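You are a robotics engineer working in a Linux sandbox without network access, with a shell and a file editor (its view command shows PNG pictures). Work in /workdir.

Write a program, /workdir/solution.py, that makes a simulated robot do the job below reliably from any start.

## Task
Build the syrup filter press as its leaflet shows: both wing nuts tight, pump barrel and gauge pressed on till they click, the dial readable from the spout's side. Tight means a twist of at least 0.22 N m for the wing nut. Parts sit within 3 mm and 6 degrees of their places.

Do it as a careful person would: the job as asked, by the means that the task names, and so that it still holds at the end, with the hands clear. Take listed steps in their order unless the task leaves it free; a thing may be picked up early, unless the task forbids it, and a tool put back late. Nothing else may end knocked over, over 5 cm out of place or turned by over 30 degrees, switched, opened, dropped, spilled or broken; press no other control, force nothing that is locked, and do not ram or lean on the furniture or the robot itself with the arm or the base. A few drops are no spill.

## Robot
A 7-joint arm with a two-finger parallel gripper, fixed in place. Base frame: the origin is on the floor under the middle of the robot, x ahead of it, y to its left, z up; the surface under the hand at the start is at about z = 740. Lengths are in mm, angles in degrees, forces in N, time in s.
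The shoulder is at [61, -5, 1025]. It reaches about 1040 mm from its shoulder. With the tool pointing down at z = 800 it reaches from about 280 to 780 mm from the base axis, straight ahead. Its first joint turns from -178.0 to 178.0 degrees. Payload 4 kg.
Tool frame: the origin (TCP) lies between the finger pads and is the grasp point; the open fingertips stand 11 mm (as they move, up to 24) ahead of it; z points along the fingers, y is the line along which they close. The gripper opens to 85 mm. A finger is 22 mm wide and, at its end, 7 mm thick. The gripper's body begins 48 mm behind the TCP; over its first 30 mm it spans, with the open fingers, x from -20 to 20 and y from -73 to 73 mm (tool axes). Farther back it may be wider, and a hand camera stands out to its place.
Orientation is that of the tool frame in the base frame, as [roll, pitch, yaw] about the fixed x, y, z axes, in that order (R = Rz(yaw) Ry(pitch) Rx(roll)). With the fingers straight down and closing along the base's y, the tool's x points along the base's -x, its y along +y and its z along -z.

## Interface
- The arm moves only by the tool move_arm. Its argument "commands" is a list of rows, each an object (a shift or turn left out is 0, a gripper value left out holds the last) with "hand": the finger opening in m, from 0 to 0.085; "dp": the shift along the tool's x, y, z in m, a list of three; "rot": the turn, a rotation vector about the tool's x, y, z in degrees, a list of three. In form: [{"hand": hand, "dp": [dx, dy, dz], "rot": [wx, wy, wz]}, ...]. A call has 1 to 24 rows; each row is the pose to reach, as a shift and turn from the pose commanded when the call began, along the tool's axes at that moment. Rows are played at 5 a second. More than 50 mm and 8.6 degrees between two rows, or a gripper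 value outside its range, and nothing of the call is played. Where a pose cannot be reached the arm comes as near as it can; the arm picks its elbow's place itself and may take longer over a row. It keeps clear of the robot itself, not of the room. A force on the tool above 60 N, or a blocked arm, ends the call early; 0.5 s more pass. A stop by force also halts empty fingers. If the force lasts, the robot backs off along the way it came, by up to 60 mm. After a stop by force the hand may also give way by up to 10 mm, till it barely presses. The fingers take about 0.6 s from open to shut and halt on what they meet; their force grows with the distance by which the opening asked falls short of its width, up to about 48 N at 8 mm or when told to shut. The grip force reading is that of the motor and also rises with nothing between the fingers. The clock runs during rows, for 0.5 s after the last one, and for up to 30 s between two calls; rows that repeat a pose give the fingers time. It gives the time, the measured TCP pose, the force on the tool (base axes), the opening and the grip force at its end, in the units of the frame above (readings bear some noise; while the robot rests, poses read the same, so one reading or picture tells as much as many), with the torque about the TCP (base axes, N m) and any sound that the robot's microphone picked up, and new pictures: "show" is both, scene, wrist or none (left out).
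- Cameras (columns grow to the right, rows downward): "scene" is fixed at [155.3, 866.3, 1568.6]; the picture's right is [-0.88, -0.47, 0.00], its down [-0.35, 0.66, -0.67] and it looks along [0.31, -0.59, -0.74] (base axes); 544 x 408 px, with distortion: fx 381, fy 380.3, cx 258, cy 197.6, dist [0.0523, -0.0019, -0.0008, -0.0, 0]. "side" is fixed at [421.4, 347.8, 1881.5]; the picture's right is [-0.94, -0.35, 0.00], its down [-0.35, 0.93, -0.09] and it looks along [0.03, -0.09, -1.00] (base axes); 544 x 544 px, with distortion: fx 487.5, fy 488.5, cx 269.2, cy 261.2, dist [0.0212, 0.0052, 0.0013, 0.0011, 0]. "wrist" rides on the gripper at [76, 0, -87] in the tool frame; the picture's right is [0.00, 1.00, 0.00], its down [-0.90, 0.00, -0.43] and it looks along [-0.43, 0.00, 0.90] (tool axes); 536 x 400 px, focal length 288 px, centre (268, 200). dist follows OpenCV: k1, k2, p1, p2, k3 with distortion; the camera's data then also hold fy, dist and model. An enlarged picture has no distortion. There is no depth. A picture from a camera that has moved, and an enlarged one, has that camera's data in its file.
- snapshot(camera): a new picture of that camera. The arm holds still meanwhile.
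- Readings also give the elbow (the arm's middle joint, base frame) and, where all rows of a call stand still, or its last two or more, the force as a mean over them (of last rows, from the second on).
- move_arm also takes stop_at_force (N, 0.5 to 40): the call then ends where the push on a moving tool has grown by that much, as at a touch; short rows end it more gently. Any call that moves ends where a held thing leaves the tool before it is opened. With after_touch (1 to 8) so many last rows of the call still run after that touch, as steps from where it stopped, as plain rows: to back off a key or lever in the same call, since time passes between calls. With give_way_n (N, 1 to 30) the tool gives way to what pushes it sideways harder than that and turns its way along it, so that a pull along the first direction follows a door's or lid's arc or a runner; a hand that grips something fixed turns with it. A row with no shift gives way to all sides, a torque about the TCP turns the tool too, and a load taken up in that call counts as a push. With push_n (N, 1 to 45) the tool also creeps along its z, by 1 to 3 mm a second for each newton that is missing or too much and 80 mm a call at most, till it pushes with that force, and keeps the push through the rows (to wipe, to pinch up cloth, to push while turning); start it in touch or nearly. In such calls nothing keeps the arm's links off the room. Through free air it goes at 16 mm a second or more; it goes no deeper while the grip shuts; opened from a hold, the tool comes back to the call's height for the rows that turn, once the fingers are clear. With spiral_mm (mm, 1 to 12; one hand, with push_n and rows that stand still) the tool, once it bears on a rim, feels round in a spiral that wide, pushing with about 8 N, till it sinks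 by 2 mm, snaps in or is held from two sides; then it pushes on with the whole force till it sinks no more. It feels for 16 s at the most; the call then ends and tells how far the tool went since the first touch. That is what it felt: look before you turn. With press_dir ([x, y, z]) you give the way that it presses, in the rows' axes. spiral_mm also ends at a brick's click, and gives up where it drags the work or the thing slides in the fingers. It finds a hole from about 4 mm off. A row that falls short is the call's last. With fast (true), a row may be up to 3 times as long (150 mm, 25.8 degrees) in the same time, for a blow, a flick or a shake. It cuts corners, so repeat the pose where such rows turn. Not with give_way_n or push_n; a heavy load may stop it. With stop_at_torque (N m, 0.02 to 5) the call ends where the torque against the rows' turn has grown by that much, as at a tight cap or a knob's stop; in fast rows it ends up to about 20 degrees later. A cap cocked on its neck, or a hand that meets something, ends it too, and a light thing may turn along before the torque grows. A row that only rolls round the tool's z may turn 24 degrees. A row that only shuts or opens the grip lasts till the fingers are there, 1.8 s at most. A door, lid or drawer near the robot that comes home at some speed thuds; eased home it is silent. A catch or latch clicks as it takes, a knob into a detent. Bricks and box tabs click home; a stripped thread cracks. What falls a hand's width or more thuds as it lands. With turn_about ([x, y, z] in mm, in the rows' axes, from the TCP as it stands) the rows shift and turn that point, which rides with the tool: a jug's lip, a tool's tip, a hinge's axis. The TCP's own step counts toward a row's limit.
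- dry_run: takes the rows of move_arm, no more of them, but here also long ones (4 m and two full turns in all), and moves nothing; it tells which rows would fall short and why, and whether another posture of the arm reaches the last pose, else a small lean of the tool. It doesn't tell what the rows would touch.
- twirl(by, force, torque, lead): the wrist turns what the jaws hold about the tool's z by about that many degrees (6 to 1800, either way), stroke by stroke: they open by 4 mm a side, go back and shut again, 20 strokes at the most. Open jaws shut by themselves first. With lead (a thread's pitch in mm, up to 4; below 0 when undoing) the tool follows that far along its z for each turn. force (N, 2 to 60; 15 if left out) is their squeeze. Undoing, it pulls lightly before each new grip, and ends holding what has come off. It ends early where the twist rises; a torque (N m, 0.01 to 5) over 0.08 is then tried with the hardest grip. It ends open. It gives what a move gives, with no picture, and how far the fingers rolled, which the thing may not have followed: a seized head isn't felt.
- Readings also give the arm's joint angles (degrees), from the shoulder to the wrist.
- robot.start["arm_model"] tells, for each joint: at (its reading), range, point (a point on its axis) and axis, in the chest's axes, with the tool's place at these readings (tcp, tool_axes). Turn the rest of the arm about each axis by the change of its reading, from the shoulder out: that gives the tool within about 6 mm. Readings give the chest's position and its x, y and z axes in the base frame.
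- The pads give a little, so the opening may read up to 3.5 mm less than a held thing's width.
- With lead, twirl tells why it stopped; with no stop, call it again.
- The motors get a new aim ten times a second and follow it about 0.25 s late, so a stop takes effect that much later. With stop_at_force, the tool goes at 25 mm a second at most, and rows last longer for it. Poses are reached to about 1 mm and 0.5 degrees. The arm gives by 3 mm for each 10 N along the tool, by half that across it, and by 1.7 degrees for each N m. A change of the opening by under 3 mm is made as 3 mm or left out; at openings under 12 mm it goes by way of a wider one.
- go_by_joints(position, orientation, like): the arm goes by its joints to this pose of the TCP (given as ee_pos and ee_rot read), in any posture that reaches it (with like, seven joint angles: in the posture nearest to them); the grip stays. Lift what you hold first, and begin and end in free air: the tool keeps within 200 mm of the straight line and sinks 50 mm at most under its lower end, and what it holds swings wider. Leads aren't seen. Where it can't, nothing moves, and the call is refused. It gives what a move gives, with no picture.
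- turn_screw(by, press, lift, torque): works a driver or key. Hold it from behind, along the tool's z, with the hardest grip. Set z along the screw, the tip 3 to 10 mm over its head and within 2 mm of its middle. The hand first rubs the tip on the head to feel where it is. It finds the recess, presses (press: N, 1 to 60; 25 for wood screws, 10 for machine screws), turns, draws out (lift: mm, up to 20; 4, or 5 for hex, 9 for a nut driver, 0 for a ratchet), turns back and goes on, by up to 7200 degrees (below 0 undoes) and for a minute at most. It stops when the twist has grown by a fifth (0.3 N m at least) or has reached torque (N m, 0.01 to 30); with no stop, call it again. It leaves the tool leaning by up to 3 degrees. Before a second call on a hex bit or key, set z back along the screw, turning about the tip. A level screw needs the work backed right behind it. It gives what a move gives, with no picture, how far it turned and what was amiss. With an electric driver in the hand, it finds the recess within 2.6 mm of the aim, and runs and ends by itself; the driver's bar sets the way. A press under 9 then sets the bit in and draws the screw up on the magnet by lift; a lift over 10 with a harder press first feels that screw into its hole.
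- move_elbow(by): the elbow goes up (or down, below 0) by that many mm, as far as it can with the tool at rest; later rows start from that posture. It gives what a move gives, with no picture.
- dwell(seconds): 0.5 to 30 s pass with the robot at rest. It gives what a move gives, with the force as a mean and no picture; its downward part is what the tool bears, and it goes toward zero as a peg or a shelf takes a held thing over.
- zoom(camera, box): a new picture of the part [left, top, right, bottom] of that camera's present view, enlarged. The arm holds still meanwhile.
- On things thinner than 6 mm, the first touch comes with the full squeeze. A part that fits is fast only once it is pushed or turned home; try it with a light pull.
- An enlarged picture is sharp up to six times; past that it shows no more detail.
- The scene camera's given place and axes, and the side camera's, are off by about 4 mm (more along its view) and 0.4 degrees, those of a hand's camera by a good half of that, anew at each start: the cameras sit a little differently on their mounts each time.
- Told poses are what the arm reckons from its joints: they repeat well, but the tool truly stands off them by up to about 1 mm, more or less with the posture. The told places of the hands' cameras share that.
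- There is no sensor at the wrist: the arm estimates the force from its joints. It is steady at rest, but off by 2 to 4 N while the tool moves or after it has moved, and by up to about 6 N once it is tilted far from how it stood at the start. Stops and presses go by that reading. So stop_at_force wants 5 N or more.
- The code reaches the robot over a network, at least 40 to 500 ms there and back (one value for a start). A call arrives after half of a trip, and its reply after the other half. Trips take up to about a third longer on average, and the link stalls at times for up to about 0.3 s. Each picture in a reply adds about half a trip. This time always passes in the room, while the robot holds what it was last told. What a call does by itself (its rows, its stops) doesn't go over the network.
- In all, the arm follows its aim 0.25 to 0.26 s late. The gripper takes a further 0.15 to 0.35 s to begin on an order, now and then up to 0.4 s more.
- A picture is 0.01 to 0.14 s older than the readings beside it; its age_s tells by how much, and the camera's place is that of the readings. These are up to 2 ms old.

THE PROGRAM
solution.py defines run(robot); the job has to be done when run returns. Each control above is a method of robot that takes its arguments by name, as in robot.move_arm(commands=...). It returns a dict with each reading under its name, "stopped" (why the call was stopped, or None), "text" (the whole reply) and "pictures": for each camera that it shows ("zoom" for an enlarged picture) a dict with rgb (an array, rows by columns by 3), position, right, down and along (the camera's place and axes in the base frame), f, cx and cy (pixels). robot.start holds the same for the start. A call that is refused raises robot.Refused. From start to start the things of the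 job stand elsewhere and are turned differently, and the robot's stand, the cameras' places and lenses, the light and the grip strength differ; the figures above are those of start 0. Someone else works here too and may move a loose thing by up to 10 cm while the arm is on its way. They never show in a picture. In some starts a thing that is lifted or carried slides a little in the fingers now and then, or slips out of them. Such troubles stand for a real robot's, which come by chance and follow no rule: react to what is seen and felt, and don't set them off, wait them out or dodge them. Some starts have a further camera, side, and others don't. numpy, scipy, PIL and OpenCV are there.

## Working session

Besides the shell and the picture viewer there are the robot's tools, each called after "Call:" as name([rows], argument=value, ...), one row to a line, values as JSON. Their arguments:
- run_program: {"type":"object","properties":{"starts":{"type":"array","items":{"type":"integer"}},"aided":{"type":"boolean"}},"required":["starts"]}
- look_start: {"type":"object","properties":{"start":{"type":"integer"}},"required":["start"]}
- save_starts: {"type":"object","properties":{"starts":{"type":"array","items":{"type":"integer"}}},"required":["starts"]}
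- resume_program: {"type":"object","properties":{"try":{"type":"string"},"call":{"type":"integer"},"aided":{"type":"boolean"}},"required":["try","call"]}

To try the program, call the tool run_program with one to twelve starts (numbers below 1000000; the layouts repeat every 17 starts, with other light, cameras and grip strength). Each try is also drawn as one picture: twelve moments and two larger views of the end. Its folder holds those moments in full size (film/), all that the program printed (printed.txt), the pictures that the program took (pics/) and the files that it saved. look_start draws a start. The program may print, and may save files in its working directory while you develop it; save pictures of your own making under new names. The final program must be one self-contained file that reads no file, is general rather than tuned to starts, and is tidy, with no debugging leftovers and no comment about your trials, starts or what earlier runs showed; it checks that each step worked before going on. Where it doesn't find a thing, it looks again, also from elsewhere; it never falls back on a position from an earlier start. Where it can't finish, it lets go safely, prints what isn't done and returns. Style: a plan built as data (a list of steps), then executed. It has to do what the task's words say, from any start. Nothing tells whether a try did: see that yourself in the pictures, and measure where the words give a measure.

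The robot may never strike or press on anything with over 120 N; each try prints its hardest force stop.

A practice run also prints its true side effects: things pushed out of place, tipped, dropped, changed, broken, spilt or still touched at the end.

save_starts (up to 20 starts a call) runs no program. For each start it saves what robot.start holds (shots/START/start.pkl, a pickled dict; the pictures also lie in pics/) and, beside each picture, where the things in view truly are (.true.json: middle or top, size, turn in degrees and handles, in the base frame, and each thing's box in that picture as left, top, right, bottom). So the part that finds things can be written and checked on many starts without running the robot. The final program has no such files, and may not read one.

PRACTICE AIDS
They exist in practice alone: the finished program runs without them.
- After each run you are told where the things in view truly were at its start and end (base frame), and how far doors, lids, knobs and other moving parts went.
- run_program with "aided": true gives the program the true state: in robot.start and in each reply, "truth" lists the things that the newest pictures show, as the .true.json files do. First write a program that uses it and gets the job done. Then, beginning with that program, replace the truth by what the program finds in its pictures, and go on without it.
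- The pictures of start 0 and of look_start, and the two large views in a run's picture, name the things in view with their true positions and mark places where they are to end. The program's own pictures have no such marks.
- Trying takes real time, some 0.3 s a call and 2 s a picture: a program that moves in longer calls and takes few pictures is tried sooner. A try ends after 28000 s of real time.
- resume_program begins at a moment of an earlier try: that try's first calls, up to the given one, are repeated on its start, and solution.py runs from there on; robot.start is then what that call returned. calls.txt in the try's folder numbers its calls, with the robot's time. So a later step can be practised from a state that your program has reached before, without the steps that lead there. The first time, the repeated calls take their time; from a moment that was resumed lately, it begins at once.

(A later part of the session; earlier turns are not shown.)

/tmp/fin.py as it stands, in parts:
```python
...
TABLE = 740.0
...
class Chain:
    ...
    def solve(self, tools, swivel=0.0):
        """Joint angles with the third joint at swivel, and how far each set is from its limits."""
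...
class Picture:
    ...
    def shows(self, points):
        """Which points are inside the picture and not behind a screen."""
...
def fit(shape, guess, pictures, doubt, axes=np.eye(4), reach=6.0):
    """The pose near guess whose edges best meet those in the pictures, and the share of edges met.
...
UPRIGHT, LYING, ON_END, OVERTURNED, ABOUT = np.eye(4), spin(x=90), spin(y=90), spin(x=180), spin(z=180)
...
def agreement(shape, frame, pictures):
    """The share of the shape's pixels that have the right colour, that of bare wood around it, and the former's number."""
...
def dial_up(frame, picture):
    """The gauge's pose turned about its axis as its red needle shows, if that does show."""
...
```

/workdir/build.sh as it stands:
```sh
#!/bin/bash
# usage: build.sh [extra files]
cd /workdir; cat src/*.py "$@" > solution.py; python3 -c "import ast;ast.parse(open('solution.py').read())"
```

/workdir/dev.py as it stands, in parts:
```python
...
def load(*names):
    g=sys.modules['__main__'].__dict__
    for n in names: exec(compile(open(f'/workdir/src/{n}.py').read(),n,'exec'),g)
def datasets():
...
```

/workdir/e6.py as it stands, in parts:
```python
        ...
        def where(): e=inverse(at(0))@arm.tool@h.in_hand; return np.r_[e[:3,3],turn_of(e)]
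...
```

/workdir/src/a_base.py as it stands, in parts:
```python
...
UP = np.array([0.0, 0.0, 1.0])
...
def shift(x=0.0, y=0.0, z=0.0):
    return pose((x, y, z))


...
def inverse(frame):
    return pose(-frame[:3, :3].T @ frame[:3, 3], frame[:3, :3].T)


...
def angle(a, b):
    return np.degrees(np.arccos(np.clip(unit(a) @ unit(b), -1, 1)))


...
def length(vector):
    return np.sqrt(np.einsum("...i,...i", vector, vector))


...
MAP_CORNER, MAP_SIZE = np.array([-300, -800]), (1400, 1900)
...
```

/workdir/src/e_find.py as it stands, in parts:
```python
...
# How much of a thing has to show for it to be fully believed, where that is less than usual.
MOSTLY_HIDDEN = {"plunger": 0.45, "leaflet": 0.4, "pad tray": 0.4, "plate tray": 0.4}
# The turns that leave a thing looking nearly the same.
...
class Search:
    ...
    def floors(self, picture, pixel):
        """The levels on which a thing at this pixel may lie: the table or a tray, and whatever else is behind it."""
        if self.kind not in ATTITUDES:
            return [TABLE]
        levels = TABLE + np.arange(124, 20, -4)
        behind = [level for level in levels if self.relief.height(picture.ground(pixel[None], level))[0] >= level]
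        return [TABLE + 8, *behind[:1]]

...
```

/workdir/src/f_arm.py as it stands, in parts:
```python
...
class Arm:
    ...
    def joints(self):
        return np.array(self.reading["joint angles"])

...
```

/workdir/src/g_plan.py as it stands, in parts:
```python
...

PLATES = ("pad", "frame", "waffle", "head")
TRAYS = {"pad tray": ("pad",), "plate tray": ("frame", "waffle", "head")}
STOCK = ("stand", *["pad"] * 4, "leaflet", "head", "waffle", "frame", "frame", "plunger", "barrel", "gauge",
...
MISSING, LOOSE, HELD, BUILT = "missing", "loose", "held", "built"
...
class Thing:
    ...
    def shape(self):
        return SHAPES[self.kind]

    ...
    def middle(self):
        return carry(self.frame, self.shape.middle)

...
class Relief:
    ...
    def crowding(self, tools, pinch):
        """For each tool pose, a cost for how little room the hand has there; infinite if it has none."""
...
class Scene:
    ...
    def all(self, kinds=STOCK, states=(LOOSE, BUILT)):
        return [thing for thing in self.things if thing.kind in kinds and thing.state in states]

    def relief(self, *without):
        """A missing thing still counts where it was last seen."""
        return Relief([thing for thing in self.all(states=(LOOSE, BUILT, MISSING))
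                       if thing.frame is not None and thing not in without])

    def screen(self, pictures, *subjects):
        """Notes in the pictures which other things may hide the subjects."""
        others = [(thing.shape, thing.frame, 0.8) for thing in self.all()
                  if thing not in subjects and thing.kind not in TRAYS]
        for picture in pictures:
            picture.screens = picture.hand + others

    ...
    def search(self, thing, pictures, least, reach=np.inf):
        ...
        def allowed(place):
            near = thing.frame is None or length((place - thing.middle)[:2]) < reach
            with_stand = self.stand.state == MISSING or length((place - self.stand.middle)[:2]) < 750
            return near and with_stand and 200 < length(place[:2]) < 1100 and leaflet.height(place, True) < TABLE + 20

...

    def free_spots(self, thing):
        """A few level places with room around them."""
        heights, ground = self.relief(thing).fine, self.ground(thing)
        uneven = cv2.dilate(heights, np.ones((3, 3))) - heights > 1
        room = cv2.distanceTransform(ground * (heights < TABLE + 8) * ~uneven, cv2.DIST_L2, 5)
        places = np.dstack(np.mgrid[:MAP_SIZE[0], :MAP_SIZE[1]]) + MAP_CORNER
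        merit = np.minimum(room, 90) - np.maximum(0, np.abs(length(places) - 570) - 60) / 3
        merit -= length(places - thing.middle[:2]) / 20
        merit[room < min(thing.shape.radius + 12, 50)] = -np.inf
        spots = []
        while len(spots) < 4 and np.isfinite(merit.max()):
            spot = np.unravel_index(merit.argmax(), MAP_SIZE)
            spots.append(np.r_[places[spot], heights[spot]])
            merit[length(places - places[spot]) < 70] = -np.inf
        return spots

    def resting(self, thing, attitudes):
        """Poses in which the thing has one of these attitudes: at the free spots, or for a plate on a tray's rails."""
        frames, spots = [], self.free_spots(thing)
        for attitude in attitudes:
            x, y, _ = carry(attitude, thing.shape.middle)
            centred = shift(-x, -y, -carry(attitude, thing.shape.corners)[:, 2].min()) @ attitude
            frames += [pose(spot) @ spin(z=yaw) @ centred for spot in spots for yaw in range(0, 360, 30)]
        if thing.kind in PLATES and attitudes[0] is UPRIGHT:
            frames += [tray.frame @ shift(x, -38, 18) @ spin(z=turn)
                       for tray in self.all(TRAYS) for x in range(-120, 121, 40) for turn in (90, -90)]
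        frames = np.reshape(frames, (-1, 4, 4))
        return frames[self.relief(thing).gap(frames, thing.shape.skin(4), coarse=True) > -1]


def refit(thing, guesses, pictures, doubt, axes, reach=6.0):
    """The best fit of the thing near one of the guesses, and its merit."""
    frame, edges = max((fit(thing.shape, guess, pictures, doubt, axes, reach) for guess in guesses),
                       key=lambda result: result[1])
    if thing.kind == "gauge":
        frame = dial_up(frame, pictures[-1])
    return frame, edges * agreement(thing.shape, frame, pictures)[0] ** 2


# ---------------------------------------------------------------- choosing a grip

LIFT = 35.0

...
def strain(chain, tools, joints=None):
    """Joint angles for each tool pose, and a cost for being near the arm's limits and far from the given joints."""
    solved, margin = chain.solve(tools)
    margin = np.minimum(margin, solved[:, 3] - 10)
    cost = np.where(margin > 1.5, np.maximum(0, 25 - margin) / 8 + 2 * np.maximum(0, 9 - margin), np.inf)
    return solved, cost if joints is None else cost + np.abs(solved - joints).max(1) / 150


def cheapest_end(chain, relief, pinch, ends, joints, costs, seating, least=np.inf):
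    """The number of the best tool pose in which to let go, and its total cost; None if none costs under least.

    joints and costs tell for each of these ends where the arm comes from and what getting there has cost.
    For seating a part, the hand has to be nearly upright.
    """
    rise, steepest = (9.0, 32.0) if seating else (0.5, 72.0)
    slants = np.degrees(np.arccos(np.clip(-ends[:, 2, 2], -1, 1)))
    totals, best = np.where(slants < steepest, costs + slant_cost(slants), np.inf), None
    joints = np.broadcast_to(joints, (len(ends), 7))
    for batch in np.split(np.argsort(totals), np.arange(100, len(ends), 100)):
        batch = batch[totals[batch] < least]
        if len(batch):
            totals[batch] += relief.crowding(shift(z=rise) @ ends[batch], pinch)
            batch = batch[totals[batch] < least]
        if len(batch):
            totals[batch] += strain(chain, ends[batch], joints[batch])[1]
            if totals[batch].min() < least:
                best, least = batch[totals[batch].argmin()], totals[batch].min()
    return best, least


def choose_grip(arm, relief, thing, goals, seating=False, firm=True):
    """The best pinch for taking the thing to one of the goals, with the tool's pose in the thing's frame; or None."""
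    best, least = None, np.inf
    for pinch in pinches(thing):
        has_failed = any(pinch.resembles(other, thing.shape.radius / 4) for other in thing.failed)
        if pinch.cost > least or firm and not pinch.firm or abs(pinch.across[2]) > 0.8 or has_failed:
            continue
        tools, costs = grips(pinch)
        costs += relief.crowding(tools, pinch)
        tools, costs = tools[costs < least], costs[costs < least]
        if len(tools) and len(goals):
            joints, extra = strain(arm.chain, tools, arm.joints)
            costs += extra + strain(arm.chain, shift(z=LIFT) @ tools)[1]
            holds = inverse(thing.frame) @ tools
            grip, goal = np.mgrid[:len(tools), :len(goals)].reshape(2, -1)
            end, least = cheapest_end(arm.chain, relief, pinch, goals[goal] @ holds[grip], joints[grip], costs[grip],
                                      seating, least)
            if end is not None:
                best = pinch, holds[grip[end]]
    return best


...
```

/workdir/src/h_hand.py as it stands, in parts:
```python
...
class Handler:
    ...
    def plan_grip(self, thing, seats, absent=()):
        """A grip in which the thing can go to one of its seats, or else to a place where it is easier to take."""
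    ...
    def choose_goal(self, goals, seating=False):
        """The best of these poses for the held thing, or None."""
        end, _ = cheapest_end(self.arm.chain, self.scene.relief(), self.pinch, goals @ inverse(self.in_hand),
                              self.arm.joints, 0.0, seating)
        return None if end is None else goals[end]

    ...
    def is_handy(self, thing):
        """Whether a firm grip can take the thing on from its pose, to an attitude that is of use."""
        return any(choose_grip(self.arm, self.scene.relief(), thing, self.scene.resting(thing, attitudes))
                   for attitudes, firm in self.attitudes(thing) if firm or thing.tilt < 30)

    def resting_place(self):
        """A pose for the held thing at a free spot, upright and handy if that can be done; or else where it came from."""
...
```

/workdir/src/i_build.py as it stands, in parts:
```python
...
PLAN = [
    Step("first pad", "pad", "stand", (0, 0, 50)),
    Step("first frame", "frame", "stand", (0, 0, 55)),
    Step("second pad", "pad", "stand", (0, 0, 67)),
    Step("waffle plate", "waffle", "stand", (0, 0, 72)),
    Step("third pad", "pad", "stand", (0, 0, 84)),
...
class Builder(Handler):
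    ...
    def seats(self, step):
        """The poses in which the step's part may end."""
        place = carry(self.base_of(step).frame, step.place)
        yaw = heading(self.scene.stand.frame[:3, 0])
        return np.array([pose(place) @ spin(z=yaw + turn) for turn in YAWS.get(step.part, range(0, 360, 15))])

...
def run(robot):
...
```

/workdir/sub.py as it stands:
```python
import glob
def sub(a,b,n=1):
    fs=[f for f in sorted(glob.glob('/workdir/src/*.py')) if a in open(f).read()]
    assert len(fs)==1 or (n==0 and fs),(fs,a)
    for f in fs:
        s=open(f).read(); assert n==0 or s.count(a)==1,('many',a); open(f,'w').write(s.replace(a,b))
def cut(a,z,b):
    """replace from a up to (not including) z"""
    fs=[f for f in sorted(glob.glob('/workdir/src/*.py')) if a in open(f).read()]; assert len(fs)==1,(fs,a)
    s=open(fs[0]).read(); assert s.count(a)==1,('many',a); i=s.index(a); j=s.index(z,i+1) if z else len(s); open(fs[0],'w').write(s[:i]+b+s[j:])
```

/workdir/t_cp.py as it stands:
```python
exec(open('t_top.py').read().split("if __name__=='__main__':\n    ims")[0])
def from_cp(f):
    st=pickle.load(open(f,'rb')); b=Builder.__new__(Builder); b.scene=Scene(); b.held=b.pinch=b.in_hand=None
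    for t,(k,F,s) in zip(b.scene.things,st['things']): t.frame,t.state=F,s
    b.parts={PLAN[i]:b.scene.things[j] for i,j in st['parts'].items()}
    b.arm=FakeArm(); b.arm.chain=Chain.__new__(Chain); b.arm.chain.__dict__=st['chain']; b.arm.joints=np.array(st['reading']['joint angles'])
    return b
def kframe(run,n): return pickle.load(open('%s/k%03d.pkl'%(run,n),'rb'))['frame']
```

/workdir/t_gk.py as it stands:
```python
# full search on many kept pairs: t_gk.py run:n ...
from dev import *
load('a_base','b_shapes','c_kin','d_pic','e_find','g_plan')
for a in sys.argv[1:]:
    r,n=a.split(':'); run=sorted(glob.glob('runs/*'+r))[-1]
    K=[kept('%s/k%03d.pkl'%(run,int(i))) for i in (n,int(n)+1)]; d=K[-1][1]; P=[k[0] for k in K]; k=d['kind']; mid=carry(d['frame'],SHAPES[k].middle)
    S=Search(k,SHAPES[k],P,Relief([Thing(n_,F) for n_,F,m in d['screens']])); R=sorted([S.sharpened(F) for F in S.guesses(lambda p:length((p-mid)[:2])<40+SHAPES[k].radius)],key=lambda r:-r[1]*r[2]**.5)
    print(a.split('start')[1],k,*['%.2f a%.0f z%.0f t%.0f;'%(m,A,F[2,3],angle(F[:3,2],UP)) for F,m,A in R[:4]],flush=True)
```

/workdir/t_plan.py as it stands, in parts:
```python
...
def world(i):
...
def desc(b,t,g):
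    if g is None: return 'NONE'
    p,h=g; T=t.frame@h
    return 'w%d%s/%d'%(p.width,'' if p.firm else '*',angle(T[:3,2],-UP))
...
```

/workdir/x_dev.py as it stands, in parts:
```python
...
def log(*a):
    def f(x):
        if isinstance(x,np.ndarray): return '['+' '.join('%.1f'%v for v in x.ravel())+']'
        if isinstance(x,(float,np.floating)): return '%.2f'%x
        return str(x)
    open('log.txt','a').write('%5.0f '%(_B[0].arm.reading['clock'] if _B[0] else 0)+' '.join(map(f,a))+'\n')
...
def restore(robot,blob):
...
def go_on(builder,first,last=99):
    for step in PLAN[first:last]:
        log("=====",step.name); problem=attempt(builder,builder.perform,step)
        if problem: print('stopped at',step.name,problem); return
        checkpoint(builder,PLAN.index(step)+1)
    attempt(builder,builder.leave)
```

```bash
cd /workdir; rm -rf src_old6; cp -r src src_old6; cat > /tmp/e.py <<'EOF'
import sys; sys.path.insert(0,'/workdir')
from sub import *
cut('def refit(','\n\n# ---------------------------------------------------------------- choosing a grip','''def refit(thing, guesses, pictures, doubt, axes, reach=6.0):
    """The best fit of the thing near one of the guesses, and its merit. A fit counts for more, the more of it shows."""
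    fits = []
    for guess in guesses:
        frame, edges = fit(thing.shape, guess, pictures, doubt, axes, reach)
        colours, _, pixels = agreement(thing.shape, frame, pictures)
        fits.append((frame, edges * colours ** 2, pixels))
    frame, merit, _ = max(fits, key=lambda found: found[1] * found[2] ** 0.5)
    return dial_up(frame, pictures[-1]) if thing.kind == "gauge" else frame, merit
''')
sub('levels = TABLE + np.arange(124, 20, -4)','levels = TABLE + np.arange(204, 20, -4)')
sub('''MOSTLY_HIDDEN = {"plunger": 0.45, "leaflet": 0.4,''','''MOSTLY_HIDDEN = {"plunger": 0.45, "stand": 0.4, "leaflet": 0.4,''')
sub('''        others = [(thing.shape, thing.frame, 0.8) for thing in self.all()
                  if thing not in subjects and thing.kind not in TRAYS]
''','''        known = self.all() + [thing for thing in self.all(("stand", "leaflet"), (MISSING,)) if thing.frame is not None]
        others = [(thing.shape, thing.frame, 0.8) for thing in known if thing not in subjects and thing.kind not in TRAYS]
''')
sub('with_stand = self.stand.state == MISSING or length','with_stand = self.stand.frame is None or length')
EOF
python3 /tmp/e.py; export OMP_NUM_THREADS=1; python3 t_gk.py 023_start74:168 023_start74:170 023_start74:175 023_start74:191 023_start74:253 023_start74:263 023_start74:276;  awk '$1>=60 && $1<=260' runs/023_start79/log.txt | cut -c1-130 | head -50
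```

```text
74:168 plunger 0.00 a15 z752 t41;
74:170 plunger 0.25 a10636 z940 t119; 0.17 a20029 z882 t47; 0.14 a11291 z856 t2; 0.12 a10931 z867 t49;
74:175 plunger 0.49 a32977 z941 t83; 0.32 a27085 z984 t112;
74:191 plunger 0.16 a26803 z931 t77; 0.16 a20282 z862 t1; 0.04 a5856 z871 t68;
74:253 plunger 0.46 a26844 z926 t69; 0.27 a23851 z940 t80; 0.27 a23814 z940 t80; 0.19 a19798 z992 t113;
74:263 plunger 0.14 a18399 z990 t114; 0.13 a19554 z946 t87; 0.11 a2775 z797 t112; 0.08 a3652 z764 t93;
74:276 plunger 0.54 a24311 z926 t68; 0.54 a24305 z926 t68; 0.26 a22590 z940 t79; 0.25 a22531 z941 t79;
   66 search pad 0.84 [378.0 383.4 758.2] 0.11 k2 k3
   66   tray 0.34 [0.2 -1.3 -0.1]
   66 search pad 0.80 [378.0 471.3 758.5] 0.91
   66 sits first pad [-27.9 146.4 -31.8] 89.47 0.11
   66 grip pad 58.00 True slant 0.09 [-15.0 0.0 20.0]
   73 measure pad 0.86 [-0.0 -0.1 0.3] [0.2 -0.2 -0.0] k4
   73 grip pad 58.00 True slant 0.32 [-15.0 -0.0 20.0]
   75 measure pad 0.93 [-0.0 -0.0 0.1] [-0.0 -0.1 0.0] k5
   80 at grip None [0.3 -0.6 0.8] [-1.0 -2.2 0.1] room 0.86
   81 gripped 58.00 52.20 [-1.1 -2.5 -0.4]
   83 held pad 0.90 [-1.0 0.1 0.5] [-0.3 -0.2 0.1] k6
   95 measure stand 0.55 [0.0 -0.7 -0.7] [0.1 0.0 -0.2] k7
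   98 held pad 0.85 [-0.3 0.2 0.1] [-0.1 0.2 -0.1] k8
  102 over [0.1 -0.2 3.1] [-0.0 0.1 -0.2] [0.1 -1.8 1.3]
  107    STOP move_arm stopped in row 23: the held thing left the tool; the commanded pose is now the measured one
  107 TROUBLE the pad slipped out of the fingers
  117 CHECKPOINT t1 call 61 cpu 132
  119   gone stand 0.41 [405.9 236.2 809.0]
  119 search stand 0.05 [406.0 235.8 739.8] 0.04
  119 search pad 0.21 [405.2 235.6 795.3] 3.10
  119 search stand 0.05 [406.0 235.8 739.8] 0.04
  119 search pad 0.21 [405.2 235.6 795.3] 3.10
  126 search stand 0.05 [406.0 236.1 739.6] 0.03
  126 search pad 0.19 [403.9 232.5 828.2] 17.97
  126 search stand 0.05 [406.0 236.1 739.6] 0.03
  126 search pad 0.19 [403.9 232.5 828.2] 17.97
  126 search pad 0.11 [406.0 235.9 790.5] 0.99 k9 k10
  148 search stand 0.04 [406.2 236.2 739.7] 0.05
  148 search pad 0.49 [406.8 236.3 793.9] 2.88
  148 search stand 0.10 [406.1 236.3 739.6] 0.05
  153 search pad 0.15 [406.2 236.4 790.6] 1.13 k11 k12
  164 search stand 0.04 [406.1 236.4 739.9] 0.05
  164 search pad 0.20 [405.2 235.9 796.0] 1.79
  164 search stand 0.04 [406.1 236.4 739.9] 0.05
  164 search pad 0.20 [405.2 235.9 796.0] 1.79
  172 search stand 0.05 [406.1 236.3 739.7] 0.06
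  172 search pad 0.19 [406.0 236.0 792.2] 0.40
  172 search stand 0.05 [406.1 236.3 739.7] 0.06
  172 search pad 0.19 [406.0 236.0 792.2] 0.40
  172 search pad 0.11 [406.1 236.0 790.6] 0.86 k13 k14
  215 search stand 0.07 [691.3 710.2 740.1] 0.00
  215 search pad 0.27 [-304.6 677.3 776.6] 90.76
  215 search stand 0.07 [691.3 710.2 740.1] 0.00
  215 search pad 0.27 [-304.6 677.3 776.6] 90.76
  215 stock s15 ['stand']
  253   gone pad 0.02 [-307.1 677.3 776.6]
  253 search stand 0.00 [405.9 236.2 740.0] 0.00
  253 search pad 0.17 [-425.0 550.7 780.7] 24.16
  253 search stand 0.00 [405.9 236.2 740.0] 0.00
  253 search pad 0.17 [-425.0 550.7 780.7] 24.16
```

```bash
cd /workdir; cut -c1-200 x_exp.py | head -20; cat x_drop.py; ls runs/023_start79 | grep -v "^k\|^s" 
```

```text
def run(robot):
    b=restore(robot,BLOB); arm=b.arm
    pad=min(b.scene.all(("pad",),(LOOSE,)),key=lambda t:length(t.middle[:2]-[22,725]))
    pad.frame=pose((311,521,750))@spin(z=55)
    b.locate(pad)
    for force,opening,dist in ((6,0,30),(10,0,30),(6,0,-30),(6,30,40),(15,0,40)):
        arm.opening=opening
        x=unit(pad.frame[:3,0]*[1,1,0]); x=x if x[1]<0 else -x
        top=pad.middle+45*x+[0,0,3+fingertip(opening)]
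        tool=shift(z=-15)@b.easiest([shift(z=15)@downward(top,heading(x)+h,l) for h in (0,90,180,270) for l in (0,)],0.0,(0,))[0]
        b.travel(shift(z=30)@tool); b.go(shift(z=10)@tool)
        s=arm.move(shift(z=-8)@tool,stride=2,stop_at_force=5); log('touch',why(s),(arm.tool-tool)[:3,3],arm.force)
        arm.push(force); log('pushed',(arm.tool-tool)[:3,3],arm.force)
        start=arm.tool; before=pad.middle
        steps=[inverse(start)@pose(x*d)@start for d in np.linspace(0,dist,9)[1:]]
        s=arm.rows(steps+steps[-1:],push_n=force); log('dragged',s,(arm.tool-start)[:3,3],arm.force)
        for _ in range(2): arm.move(shift(z=25)@arm.tool,stride=8)
        b.locate(pad); log('RESULT',force,opening,dist,pad.middle-before,(pad.middle-before)@x,pad.tilt,heading(pad.frame[:3,0]))
_plain=Arm.call
_D=dict(rnd=None,count={},n=0)
def _dropping(self,control,**a):
    b=_B[0]
    if b and b.held and control in('move_arm','go_by_joints') and 'push_n' not in a and self.width>self.opening+3:
        if _D['rnd'] is None: _D['rnd']=np.random.default_rng(int(abs(self.joints).sum()*1000))
        rnd=_D['rnd']; secs=7 if control=='go_by_joints' else len(a['commands'])/5
        low=carry(self.tool@b.in_hand,b.held.shape.corners)[:,2].min()
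        if 'stop_at_force' in a: secs*=.3
        if _D['count'].get(id(b.held),0)<(2 if b.held.kind!='nut' else 1) and rnd.random()<secs/11:
            _D['count'][id(b.held)]=_D['count'].get(id(b.held),0)+1; _D['n']+=1
            wide=min(85,self.width+7)/1000; shut=self.opening/1000
            if control=='go_by_joints':
                q=self.joints+(np.array(a['like'])-self.joints)*rnd.uniform(.1,1); T=self.chain.forward(q)[0][0]
                try: _plain(self,control,position=list(T[:3,3]),orientation=list(Rotation.from_matrix(T[:3,:3]).as_euler('xyz',degrees=True)),like=list(q))
                except self.robot.Refused: pass
                _plain(self,'move_arm',commands=[dict(hand=wide)])
            else:
                k=rnd.integers(len(a['commands'])); rows=[dict(r,hand=wide) if i>=k else r for i,r in enumerate(a['commands'][:k+3])]
                _plain(self,control,**dict(a,commands=rows)); _plain(self,'move_arm',commands=[dict(hand=wide)])
            log('DROP',_D['n'],b.held.kind,carry(self.tool@b.in_hand,b.held.shape.middle))
            _plain(self,'move_arm',commands=[dict(hand=wide)]*4)
            r=_plain(self,'move_arm',commands=[dict(hand=shut)]); return dict(r,stopped='test drop')
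    return _plain(self,control,**a)
Arm.call=_dropping
for _s in PLAN:
    if _s.part=='nut': _s.finish=()
calls.txt
cp_t1.pkl
cp_t10.pkl
cp_t11.pkl
cp_t2.pkl
cp_t3.pkl
cp_t4.pkl
cp_t5.pkl
cp_t6.pkl
cp_t7.pkl
cp_t8.pkl
cp_t9.pkl
film
film.png
log.txt
pics
printed.txt
```

```bash
cd /workdir; cat > /tmp/e.py <<'EOF'
import sys; sys.path.insert(0,'/workdir')
from sub import *
sub('''PLATES = ("pad", "frame", "waffle", "head")
''','''PLATES, ROLLERS = ("pad", "frame", "waffle", "head"), ("barrel", "plunger", "gauge")
''')
cut('    def free_spots(self, thing):','    def resting(self','''    def free_spots(self, thing):
        """A few level places with room around them; for a part that can roll, rather close by and within a tray's walls."""
        heights, ground = self.relief(thing).fine, self.ground(thing)
        uneven = cv2.dilate(heights, np.ones((3, 3))) - heights > 1
        room = cv2.distanceTransform(ground * (heights < TABLE + 8) * ~uneven, cv2.DIST_L2, 5)
        places = np.dstack(np.mgrid[:MAP_SIZE[0], :MAP_SIZE[1]]) + MAP_CORNER
        distance = length(places - thing.middle[:2])
        merit = -np.maximum(0, np.abs(length(places) - 570) - 60) / 3
        roomy = np.where(room > min(thing.shape.radius + 12, 50), merit + np.minimum(room, 90) - distance / 20, -np.inf)
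        walled = np.where((room > 35) & (heights > TABLE + 3), merit + np.minimum(room, 48) - distance / 10, -np.inf)
        spots = []
        for merit, count in ((roomy, 4), (walled, 3 * (thing.kind in ROLLERS))):
            while count and np.isfinite(merit.max()):
                spot = np.unravel_index(merit.argmax(), MAP_SIZE)
                spots.append(np.r_[places[spot], heights[spot]])
                merit[length(places - places[spot]) < 70] = -np.inf
                count -= 1
        return spots

''')
sub('''def cheapest_end(chain,''','''def carrying_cost(thing, goals):
    """A cost for each goal: a part that can roll away should neither go far nor onto the open table."""
    lowest = (goals[:, 2] @ np.c_[thing.shape.corners, np.ones(len(thing.shape.corners))].T).min(1)
    return (thing.kind in ROLLERS) * (length(goals[:, :3, 3] - thing.frame[:3, 3]) / 100 + 2 * (lowest < TABLE + 3))


def cheapest_end(chain,''')
sub('''            end, least = cheapest_end(arm.chain, relief, pinch, goals[goal] @ holds[grip], joints[grip], costs[grip],
                                      seating, least)''','''            end, least = cheapest_end(arm.chain, relief, pinch, goals[goal] @ holds[grip], joints[grip],
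                                      costs[grip] + carrying_cost(thing, goals)[goal], seating, least)''')
sub('self.arm.joints, 0.0, seating)','self.arm.joints, carrying_cost(self.held, goals), seating)')
EOF
python3 /tmp/e.py
cat > t_spot.py <<'EOF'
exec(open('t_plan.py').read().split("if __name__")[0])
for i in [int(x) for x in sys.argv[1:]]:
    b=world(i); t0=time.time()
    for step in PLAN[:11]:
        c=[t for t in b.scene.all((step.part,),(LOOSE,))]
        if c: c[0].frame,c[0].state=b.seats(step)[0],BUILT
    t=b.scene.all(('barrel',))[0]
    if t.tilt<30: continue
    g=b.plan_grip(t,b.seats(PLAN[11]))
    if g is None: print(i,'NONE'); continue
    s=desc(b,t,g); F=t.frame; t.origins.append(F); b.held,b.pinch=t,g[0]; b.in_hand=inverse(g[1]); t.state=HELD; t.frame=shift(z=35)@F
    b.arm.joints=b.arm.chain.solve((t.frame@g[1])[None])[0][0]
    direct=b.pinch.firm and b.choose_goal(b.seats(PLAN[11]),True) is not None
    G=b.resting_place(); m=Thing('barrel',G)
    print(i,s,'direct' if direct else '',F[:3,3].round(),'->',G[:3,3].round(),'d %.0f tilt %.0f slant %.0f'%(length((G-F)[:2,3]),m.tilt,angle((G@g[1])[:3,2],-UP)),b.is_handy(m),'%.1fs'%(time.time()-t0),flush=True)
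EOF
export OMP_NUM_THREADS=1; (python3 t_spot.py 0 1 2 3 4 5 7 8 > /tmp/a.txt 2>&1 & python3 t_spot.py 9 10 11 12 13 14 15 16 > /tmp/b.txt 2>&1; wait); cat /tmp/a.txt /tmp/b.txt; grep -n "def carry" -A4 src/a_base.py
```

```text
0 w33/31  [556. -87. 762.] -> [501. -57. 740.] d 63 tilt 0 slant 60 True 3.6s
1 w33/22  [573. -54. 757.] -> [483. 401. 746.] d 464 tilt 0 slant 70 True 2.7s
2 w78*/0  [ 462. -157.  762.] -> [ 449. -124.  757.] d 35 tilt 90 slant 0 True 3.1s
3 w33*/0  [745. 362. 757.] -> [567. 385. 757.] d 179 tilt 90 slant 0 True 4.0s
4 w33/11  [725. 307. 757.] -> [577. 322. 757.] d 149 tilt 90 slant 11 True 3.9s
5 w33/34  [616. 244. 762.] -> [581. 342. 740.] d 104 tilt 0 slant 55 True 3.4s
7 w33/22  [574. 366. 757.] -> [411. 389. 740.] d 165 tilt 0 slant 70 True 3.0s
8 w33/29  [586. 394. 757.] -> [125. 551. 746.] d 487 tilt 0 slant 60 True 3.2s
9 w33*/0  [616. 341. 757.] -> [508. 348. 757.] d 108 tilt 90 slant 0 True 5.3s
10 w33*/19  [ 668. -152.  757.] -> [ 428. -259.  757.] d 262 tilt 90 slant 20 True 5.4s
11 w33/19  [424.  27. 762.] -> [378. 402. 746.] d 378 tilt 0 slant 70 True 2.5s
12 w33/45  [653. -74. 756.] -> [499. -76. 740.] d 154 tilt 0 slant 45 True 3.4s
13 w33/22  [ 523. -153.  762.] -> [ 540. -109.  740.] d 47 tilt 0 slant 70 True 3.5s
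14 w33/31  [619. -74. 762.] -> [ 591. -111.  740.] d 46 tilt 0 slant 60 True 3.1s
15 w33/59 direct [558. 317. 762.] -> [559. 276. 740.] d 41 tilt 0 slant 30 True 3.5s
16 w33/29  [ 657. -174.  757.] -> [ 519. -186.  740.] d 138 tilt 0 slant 60 True 2.6s
43:def carry(frame, points):
44-    return np.asarray(points, float) @ frame[:3, :3].T + frame[:3, 3]
45-
46-
47-def turn_of(frame):
```

```bash
cd /workdir; sed -i "s#open(f'/workdir/src/{n}.py')#open(f'/workdir/{__import__(\"os\").environ.get(\"SRC\",\"src\")}/{n}.py')#" dev.py; export OMP_NUM_THREADS=1 SRC=src_old6; (python3 t_spot.py 0 1 2 3 4 5 7 8 > /tmp/a0.txt 2>&1 & python3 t_spot.py 9 10 11 12 13 14 15 16 > /tmp/b0.txt 2>&1; wait); cat /tmp/a0.txt /tmp/b0.txt; grep -h "grip barrel\|^ *[0-9]* down" runs/023_start6[3-7]/log.txt | grep -A1 barrel | cut -c1-100 | grep -v "^--" | uniq -s 6 | head -40
```

```text
0 w33/31  [556. -87. 762.] -> [428. 402. 746.] d 505 tilt 0 slant 60 True 2.7s
1 w33/22  [573. -54. 757.] -> [378. 352. 746.] d 450 tilt 0 slant 70 True 2.6s
2 w78*/0  [ 462. -157.  762.] -> [583. -55. 757.] d 158 tilt 90 slant 0 True 3.1s
3 w33*/0  [745. 362. 757.] -> [522. 418. 757.] d 230 tilt 90 slant 0 True 3.4s
4 w33/11  [725. 307. 757.] -> [561. 310. 757.] d 164 tilt 90 slant 11 True 3.7s
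5 w33/34  [616. 244. 762.] -> [513. 359. 740.] d 154 tilt 0 slant 55 True 2.5s
7 w33/22  [574. 366. 757.] -> [ 99. 735. 746.] d 601 tilt 0 slant 70 True 4.2s
8 w33/29  [586. 394. 757.] -> [364. 397. 740.] d 222 tilt 0 slant 60 True 2.7s
9 w33*/0  [616. 341. 757.] -> [503. 329. 757.] d 114 tilt 90 slant 0 True 4.5s
10 w78*/9  [ 668. -152.  757.] -> [ 447. -251.  757.] d 242 tilt 90 slant 10 True 2.9s
11 w33/19  [424.  27. 762.] -> [378. 402. 746.] d 378 tilt 0 slant 70 True 2.2s
12 w33/45  [653. -74. 756.] -> [499. -76. 740.] d 154 tilt 0 slant 45 True 2.5s
13 w33/22  [ 523. -153.  762.] -> [ 660. -141.  740.] d 137 tilt 0 slant 70 True 2.1s
14 w33/31  [619. -74. 762.] -> [ 478. -178.  740.] d 175 tilt 0 slant 60 True 2.4s
15 w33/59 direct [558. 317. 762.] -> [559. 276. 740.] d 41 tilt 0 slant 30 True 2.8s
16 w33/29  [ 657. -174.  757.] -> [ 519. -186.  740.] d 138 tilt 0 slant 60 True 1.9s
 1710 grip barrel 33 True slant 30.00 [-0.0 9.8 65.7]
 1724 grip barrel 33 True slant 35.00 [0.1 11.8 68.2]
 1757 down TOUCH [0.0 0.2 -0.8] [1.5 2.6 -0.8] slant 54.90
 1771 grip barrel 33 True slant 0.11 [0.0 0.0 69.3]
 1780 grip barrel 33 True slant 0.17 [0.0 0.0 69.3]
  798 down None [0.4 -0.2 -3.8] [0.4 -0.3 3.2] slant 25.61
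 1272 grip barrel 33 True slant 22.86 [5.5 16.5 65.8]
 1286 grip barrel 33 True slant 22.86 [5.4 16.4 66.2]
 1317 down TOUCH [0.7 -0.3 0.1] [0.9 -1.5 -1.6] slant 70.20
 1329 grip barrel 33 True slant 0.06 [-0.0 -0.0 69.3]
 1336 grip barrel 33 True slant 0.07 [0.0 -0.0 69.3]
  935 down TOUCH [0.5 -0.4 -2.4] [2.8 -1.1 1.0] slant 8.77
 1473 grip barrel 33 True slant 22.86 [-3.8 16.7 66.5]
 1487 grip barrel 33 True slant 22.86 [-3.4 16.9 66.3]
 1520 down TOUCH [0.3 0.1 -1.0] [1.0 -1.2 4.9] slant 70.00
 1533 grip barrel 33 True slant 0.09 [0.0 0.0 69.3]
 1539 grip barrel 33 True slant 0.00 [0.1 0.0 69.3]
  977 down None [0.0 -0.1 -2.7] [-0.1 1.0 3.6] slant 9.81
 1490 grip barrel 33 True slant 31.87 [-2.7 15.8 68.9]
 1504 grip barrel 33 True slant 31.87 [-2.7 15.7 69.0]
  520 down None [-0.2 0.1 -2.8] [-0.5 0.6 2.0] slant 0.14
 1336 grip barrel 33 True slant 30.00 [0.1 9.9 65.4]
 1348 grip barrel 33 True slant 30.00 [-0.0 9.9 65.6]
 1374 down TOUCH [0.3 0.1 -0.5] [-0.9 1.7 -1.8] slant 60.51
 1386 grip barrel 33 True slant 0.07 [0.0 0.0 69.3]
 1392 grip barrel 33 True slant 0.19 [0.1 0.1 69.3]
```

```bash
cd /workdir; cat > /tmp/t13.py <<'EOF'
import os,sys; os.chdir('/workdir'); sys.path.insert(0,'/workdir')
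exec(open('t_plan.py').read().split("if __name__")[0])
for i in [int(x) for x in sys.argv[1:]]:
    b=world(i)
    for step in PLAN[:11]:
        c=[t for t in b.scene.all((step.part,),(LOOSE,))]
        if c: c[0].frame,c[0].state=b.seats(step)[0],BUILT
    t=b.scene.all(('barrel',))[0]
    g=b.plan_grip(t,b.seats(PLAN[11])); F=t.frame; b.held,b.pinch=t,g[0]; b.in_hand=inverse(g[1]); t.state=HELD; t.frame=shift(z=35)@F
    b.arm.joints=b.arm.chain.solve((t.frame@g[1])[None])[0][0]
    print(i,F[:3,3],b.arm.joints,[(u.kind,u.middle.round()) for u in b.scene.all(TRAYS)])
    G=b.scene.resting(t,[UPRIGHT]); rel=b.scene.relief()
    for sp in b.scene.free_spots(t):
        H=G[length(G[:,:2,3]-sp[:2])<3]; E=H@g[1]
        if not len(H): print('  ',sp,'none'); continue
        cr=rel.crowding(E,g[0]); st=strain(b.arm.chain,E,b.arm.joints)[1]
        print('  ',sp,'carry %.1f'%carrying_cost(t,H)[0],'crowd',cr.round(1),'strain',st.round(1))
EOF
export OMP_NUM_THREADS=1; python3 /tmp/t13.py 1 8 11
```

```text
1 [573.16 -53.71 757.  ] [-17.75  58.85   0.    59.33 -11.63  81.87 -57.54] [('pad tray', array([420., 465., 749.])), ('plate tray', array([ 420., -105.,  750.]))]
   [626. -89. 740.] carry 2.8 crowd [inf inf  1.  0. inf inf inf inf  0.  0. inf inf] strain [ 1.4  1.4  inf  inf 17.5  2.8  1.5  inf  inf  inf  inf  inf]
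   [ 491.  -111.   740.5] carry 3.1 crowd [inf inf 0.1 0.  0.  0.8 inf inf inf inf inf inf] strain [ 1.7  inf 18.2  inf  6.9  inf  2.2 16.6  inf  inf  inf  4.1]
   [563. 116. 740.] carry 3.8 crowd [inf inf inf inf inf inf  1. inf inf inf inf inf] strain [ inf  0.6 15.5  3.4  inf 10.   3.   2.   inf  inf  inf  inf]
   [378. 352. 746.] carry 4.5 crowd [0.  0.8 0.8 0.  0.  inf inf inf inf inf inf 0.8] strain [ inf  inf  1.1 17.1  7.3  inf  4.1 15.2  1.8  inf  inf  inf]
   [381. 349. 746.] carry 4.5 crowd [0.3 0.8 0.8 0.  0.1 inf inf inf inf inf inf 0.8] strain [ inf 17.8  1.1 18.2  8.2  inf  3.3 14.3  1.7  inf  inf  inf]
   [483. 401. 746.] carry 4.7 crowd [0.  0.8 0.  0.  0.  inf inf inf inf inf inf 0.8] strain [inf inf 0.6 2.1 inf inf inf 1.7 2.7 inf inf inf]
   [381. 419. 746.] carry 5.1 crowd [0.3 0.8 0.8 0.  0.1 0.8 inf inf 0.  inf 0.3 0.8] strain [ inf  inf  1.2  2.1 13.2  inf  2.7  8.   1.4  inf  inf  inf]
8 [585.8  393.97 757.  ] [ 18.29  70.72   0.    36.7  -28.23  84.35 115.48] [('pad tray', array([ 74., 661., 749.]))]
   [434. 402. 740.] carry 3.6 crowd [inf inf inf inf 0.4 inf inf inf inf inf inf inf] strain [inf 1.9 0.6 0.8 3.  2.9 0.8 1.  1.9 inf inf inf]
   [364. 397. 740.] carry 4.3 crowd [inf inf inf inf inf 0.4 0.4 inf inf 0.8 inf inf] strain [ inf  1.8  0.6  0.8 10.4  inf  1.8  0.9  1.   inf  inf  inf]
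   [415. 470. 740.] carry 3.9 crowd [inf inf inf inf inf 0.4 inf inf 1.2 inf inf inf] strain [inf inf 0.6 0.8 1.6 5.3 0.8 1.  1.8 inf inf inf]
   [337. 592. 740.] carry 5.2 crowd [inf 0.4 inf inf inf inf inf inf inf inf inf inf] strain [ inf  inf  inf  0.6  0.9 13.7  0.8  1.   1.1  inf  inf  inf]
   [125. 551. 746.] carry 4.9 crowd [0.4 inf inf inf 0.  0.  inf inf inf inf inf 0.4] strain [ inf  inf 13.1  0.6  0.8  2.4  6.3  0.9  1.   1.2  inf  inf]
   [ 76. 601. 746.] carry 5.5 crowd [0.4 inf inf inf 0.  0.  inf inf inf 0.6 0.4 inf] strain [inf inf inf 0.6 0.7 1.  inf 0.8 1.  1.2 inf inf]
   [ 25. 649. 746.] carry 6.2 crowd [0.4 inf inf inf 0.  0.  inf inf inf 0.4 1.1 0.4] strain [inf inf inf 2.4 0.7 1.  inf 0.9 1.  1.2 inf inf]
11 [424.21  27.1  762.  ] [ -8.38  43.96   0.    92.93 -10.39  61.39 -21.14] [('pad tray', array([420., 515., 749.]))]
   [518. 101. 740.] carry 3.3 crowd [ 0. inf inf inf  0.  0.  0. inf inf inf inf inf] strain [ 1.7  2.5 11.5  inf  inf  inf  2.4  2.5  inf  inf  inf  inf]
   [524. 171. 740.] carry 3.8 crowd [ 0. inf inf inf inf inf  0. inf inf inf inf inf] strain [ 4.3  1.5  inf 14.7  inf 14.3  2.6  2.   inf  inf  inf  inf]
   [522. 241. 740.] carry 4.4 crowd [0.1 inf inf inf inf inf 0.  inf inf inf inf inf] strain [ inf  0.8  5.3  4.3  inf 10.3  2.9  1.4  inf  inf  inf  inf]
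   [378. 402. 746.] carry 3.8 crowd [ 0.  0.  0.  0.  0. inf inf inf inf inf  0.  0.] strain [ inf 13.5  1.  18.6  8.   inf  inf  2.4  2.   inf  inf  inf]
   [381. 399. 746.] carry 3.8 crowd [ 0.  0.  0.  0.  0. inf inf inf inf inf  0.  0.] strain [ inf 12.2  1.   inf  8.8  inf  inf  2.3  2.1  inf  inf  inf]
   [381. 469. 746.] carry 4.5 crowd [ 0.  0.  0.  0.  0.  0. inf inf inf inf  0.  0.] strain [inf inf 0.8 2.4 inf inf inf 1.7 2.1 inf inf inf]
   [473. 427. 746.] carry 4.1 crowd [ 0.  0.  0.  0. inf inf inf inf inf inf inf  0.] strain [inf inf 0.8 4.  inf inf 8.4 1.1 inf inf inf inf]
```

```bash
cd /workdir; python3 - <<'EOF'
from sub import *
sub('length(goals[:, :3, 3] - thing.frame[:3, 3]) / 100 + 2 *','length(goals[:, :3, 3] - thing.frame[:3, 3]) / 50 + 2 *')
EOF
cat > t_spot.py <<'EOF'
exec(open('t_cp.py').read())
seen=set()
for f in sorted(glob.glob('runs/02[23]_*/cp_11.pkl')):
    i=int(f.split('start')[1].split('/')[0])%17
    if i in seen or i%2!=int(sys.argv[1]): continue
    seen.add(i); b=from_cp(f); t0=time.time()
    t=b.scene.all(('barrel',))[0]
    if t.tilt<30: continue
    F=t.frame
    for n in range(3):
        t.frame=F; t.state=LOOSE; b.held=None
        g=b.plan_grip(t,b.seats(PLAN[11]))
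        if g is None: print(i,'NONE'); break
        s=desc(b,t,g); t.origins.append(F); b.held,b.pinch=t,g[0]; b.in_hand=inverse(g[1]); t.state=HELD; t.frame=shift(z=35)@F
        b.arm.joints=b.arm.chain.solve((t.frame@g[1])[None])[0][0]
        direct=b.pinch.firm and b.choose_goal(b.seats(PLAN[11]),True) is not None
        G=b.resting_place(); m=Thing('barrel',G)
        print(i,n,s,'direct' if direct else '',F[:3,3].round(),'->',G[:3,3].round(),'d %.0f tilt %.0f slant %.0f'%(length((G-F)[:2,3]),m.tilt,angle((G@g[1])[:3,2],-UP)),b.is_handy(m),'%.1fs'%(time.time()-t0),flush=True)
        F=G
        if m.tilt<30: break
EOF
export OMP_NUM_THREADS=1; (python3 t_spot.py 0 > /tmp/a.txt 2>&1 & python3 t_spot.py 1 > /tmp/b.txt 2>&1; wait); cat /tmp/a.txt /tmp/b.txt
```

```text
0 0 w33/30  [558. -88. 769.] -> [506. -62. 746.] d 59 tilt 0 slant 69 True 3.8s
2 0 w78*/0  [ 463. -158.  760.] -> [ 473. -158.  763.] d 10 tilt 89 slant 0 True 3.8s
2 1 w33/30  [ 473. -158.  763.] -> [ 489. -122.  746.] d 39 tilt 0 slant 59 True 6.7s
4 0 w33/15  [727. 308. 753.] -> [579. 320. 763.] d 149 tilt 89 slant 15 True 4.3s
4 1 w33/29  [579. 320. 763.] -> [547. 343. 746.] d 39 tilt 0 slant 59 True 7.8s
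8 0 w33/29  [586. 395. 757.] -> [481. 354. 746.] d 113 tilt 0 slant 58 True 3.2s
10 0 w78*/10  [ 669. -153.  752.] -> [575. -82. 763.] d 118 tilt 89 slant 10 True 3.3s
10 1 w33/30  [575. -82. 763.] -> [536. -87. 746.] d 39 tilt 0 slant 59 True 6.0s
12 0 w33/30  [654. -72. 755.] -> [503. -80. 746.] d 151 tilt 0 slant 59 True 2.9s
14 0 w33/22  [619. -73. 762.] -> [ 595. -113.  746.] d 46 tilt 0 slant 70 True 2.8s
16 0 w33/29  [ 658. -175.  753.] -> [ 523. -190.  746.] d 136 tilt 0 slant 56 True 2.5s
1 0 w33*/0  [574. -53. 763.] -> [524. -88. 771.] d 61 tilt 96 slant 0 True 4.0s
1 1 w33/34  [524. -88. 771.] -> [ 495. -115.  746.] d 39 tilt 0 slant 61 True 7.0s
3 0 w33/11  [742. 361. 765.] -> [596. 340. 765.] d 148 tilt 92 slant 11 True 4.9s
3 1 w33/20  [596. 340. 765.] -> [557. 333. 746.] d 39 tilt 0 slant 72 True 8.6s
7 0 w33/0  [574. 366. 757.] -> [507. 332. 763.] d 75 tilt 89 slant 0 True 4.5s
7 1 w33/31  [507. 332. 763.] -> [477. 307. 746.] d 39 tilt 0 slant 59 True 7.9s
9 0 w33*/0  [615. 342. 754.] -> [607. 258. 763.] d 84 tilt 88 slant 0 True 4.2s
9 1 w33/34  [607. 258. 763.] -> [568. 259. 746.] d 39 tilt 0 slant 53 True 7.1s
13 0 w33/39  [ 523. -152.  761.] -> [ 545. -112.  746.] d 46 tilt 0 slant 51 True 2.9s
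15 0 w78*/9  [559. 316. 758.] -> [592. 296. 763.] d 39 tilt 89 slant 10 True 4.4s
15 1 w33/36  [592. 296. 763.] -> [560. 274. 746.] d 39 tilt 0 slant 54 True 7.6s
5 0 w33/36  [615. 245. 763.] -> [572. 257. 746.] d 45 tilt 0 slant 53 True 3.4s
```

```bash
cd /workdir; export OMP_NUM_THREADS=1 SRC=src_old6; (python3 t_spot.py 0 > /tmp/a.txt 2>&1 & python3 t_spot.py 1 > /tmp/b.txt 2>&1; wait); cat /tmp/a.txt /tmp/b.txt | cut -c1-110
```

```text
0 0 w33/30  [558. -88. 769.] -> [ 622. -115.  740.] d 69 tilt 0 slant 69 True 2.8s
2 0 w78*/0  [ 463. -158.  760.] -> [583.  42. 757.] d 233 tilt 89 slant 0 True 4.0s
2 1 w33/20  [583.  42. 757.] -> [599. 148. 740.] d 107 tilt 0 slant 69 True 6.1s
4 0 w33/11  [727. 308. 753.] -> [563. 307. 763.] d 164 tilt 89 slant 11 True 3.9s
4 1 w33/29  [563. 307. 763.] -> [547. 343. 746.] d 39 tilt 0 slant 59 True 7.0s
8 0 w33/29  [586. 395. 757.] -> [620. 386. 740.] d 35 tilt 0 slant 58 True 3.1s
10 0 w33*/20  [ 669. -153.  752.] -> [ 459. -235.  763.] d 225 tilt 89 slant 20 True 3.7s
10 1 w33/22  [ 459. -235.  763.] -> [ 423. -150.  746.] d 93 tilt 0 slant 69 True 6.1s
12 0 w33/30  [654. -72. 755.] -> [499. -72. 746.] d 155 tilt 0 slant 59 True 2.3s
14 0 w33/22  [619. -73. 762.] -> [ 590. -113.  746.] d 49 tilt 0 slant 70 True 2.4s
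16 0 w33/29  [ 658. -175.  753.] -> [ 517. -177.  746.] d 141 tilt 0 slant 56 True 2.1s
1 0 w33*/0  [574. -53. 763.] -> [617. -51. 765.] d 43 tilt 96 slant 0 True 3.0s
1 1 w33/31  [617. -51. 765.] -> [379. 348. 746.] d 465 tilt 0 slant 66 True 5.4s
3 0 w33/11  [742. 361. 765.] -> [596. 340. 765.] d 148 tilt 92 slant 11 True 4.3s
3 1 w33/20  [596. 340. 765.] -> [476. 480. 740.] d 184 tilt 0 slant 72 True 7.5s
7 0 w33/0  [574. 366. 757.] -> [622. 305. 757.] d 78 tilt 89 slant 0 True 4.0s
7 1 w33/31  [622. 305. 757.] -> [478. 306. 746.] d 144 tilt 0 slant 59 True 7.1s
9 0 w33*/0  [615. 342. 754.] -> [333. 312. 757.] d 284 tilt 88 slant 0 True 3.9s
9 1 w33/19  [333. 312. 757.] -> [372. 311. 740.] d 39 tilt 0 slant 68 True 6.8s
13 0 w33/39  [ 523. -152.  761.] -> [ 539. -102.  746.] d 52 tilt 0 slant 51 True 2.5s
15 0 w78*/9  [559. 316. 758.] -> [351. 342. 757.] d 210 tilt 89 slant 10 True 3.8s
15 1 w33/20  [351. 342. 757.] -> [168. 664. 746.] d 371 tilt 0 slant 69 True 7.1s
5 0 w33/36  [615. 245. 763.] -> [572. 257. 746.] d 45 tilt 0 slant 53 True 3.0s
```

```bash
cd /workdir; cat > res.sh <<'EOF'
#!/bin/bash
# res.sh RUN_startK cpname first last : builds a solution that goes on from that checkpoint
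cd /workdir; python3 - <<PY
import zlib,base64
b=base64.b64encode(zlib.compress(open('runs/$1/cp_$2.pkl','rb').read())).decode()
open('/tmp/x_res.py','w').write('BLOB=%r\ndef run(robot):\n    b=restore(robot,BLOB); go_on(b,$3,$4)\n'%b)
PY
./build.sh x_dev.py /tmp/x_res.py; grep "CHECKPOINT $2 " runs/$1/log.txt
EOF
chmod +x res.sh; ./res.sh 023_start79 t1 0 2
```

```text
  117 CHECKPOINT t1 call 61 cpu 132
```

Call:
resume_program(try="023_start79", call=61)

```text
start 79: the program ran to its end; ended at 193 s after 50 calls; force stops 0; side effects: none; picture: runs/024_start79/film.png
truly, at the start (base frame, mm): filter press stand middle [406.0, 236.0, 809.0], turned -90.0 degrees; filter pad middle [378.0, 647.0, 760.0], turned 0.0 degrees; open frame middle [322.0, 50.0, 764.0], turned 10.0 degrees; filter pad middle [378.0, 559.0, 760.0], turned 0.0 degrees; waffle plate middle [337.0, -156.0, 764.0], turned 142.0 degrees; filter pad middle [378.0, 471.0, 760.0], turned 0.0 degrees; open frame middle [529.0, -219.0, 756.0], turned -74.0 degrees; filter pad middle [378.0, 383.0, 760.0], turned 0.0 degrees; head plate middle [337.0, -36.0, 771.0], turned 10.0 degrees; pump plunger middle [596.0, -40.0, 792.0], turned 20.0 degrees; wing nut middle [523.0, 514.0, 755.0], turned 104.0 degrees; wing nut middle [503.0, 438.0, 755.0], turned -86.0 degrees; pump barrel middle [456.0, 4.0, 762.0], turned 54.0 degrees; pressure gauge middle [462.0, 70.0, 760.0], turned 35.0 degrees; filter press leaflet middle [679.0, 263.0, 873.0], turned -87.0 degrees; press plate tray middle [386.0, -73.0, 750.0], turned -80.0 degrees
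truly, at the end (base frame, mm): filter press stand middle [406.0, 236.0, 809.0], turned -90.0 degrees; filter pad middle [378.0, 647.0, 760.0], turned 0.0 degrees; open frame middle [322.0, 50.0, 764.0], turned 10.0 degrees; filter pad middle [378.0, 559.0, 760.0], turned 0.0 degrees; waffle plate middle [337.0, -156.0, 764.0], turned 142.0 degrees; filter pad middle [378.0, 471.0, 760.0], turned 0.0 degrees; open frame middle [406.0, 236.0, 801.0], turned -89.0 degrees; filter pad middle [406.0, 236.0, 792.0], turned -90.0 degrees; head plate middle [337.0, -36.0, 771.0], turned 10.0 degrees; pump plunger middle [596.0, -40.0, 792.0], turned 20.0 degrees; wing nut middle [522.0, 517.0, 755.0], turned 104.0 degrees; wing nut middle [503.0, 441.0, 755.0], turned -87.0 degrees; pump barrel middle [455.0, 3.0, 763.0], turned 54.0 degrees; pressure gauge middle [462.0, 70.0, 760.0], turned 35.0 degrees; filter press leaflet middle [679.0, 263.0, 873.0], turned -87.0 degrees; filter pad tray middle [420.0, 515.0, 749.0], turned -90.0 degrees
```

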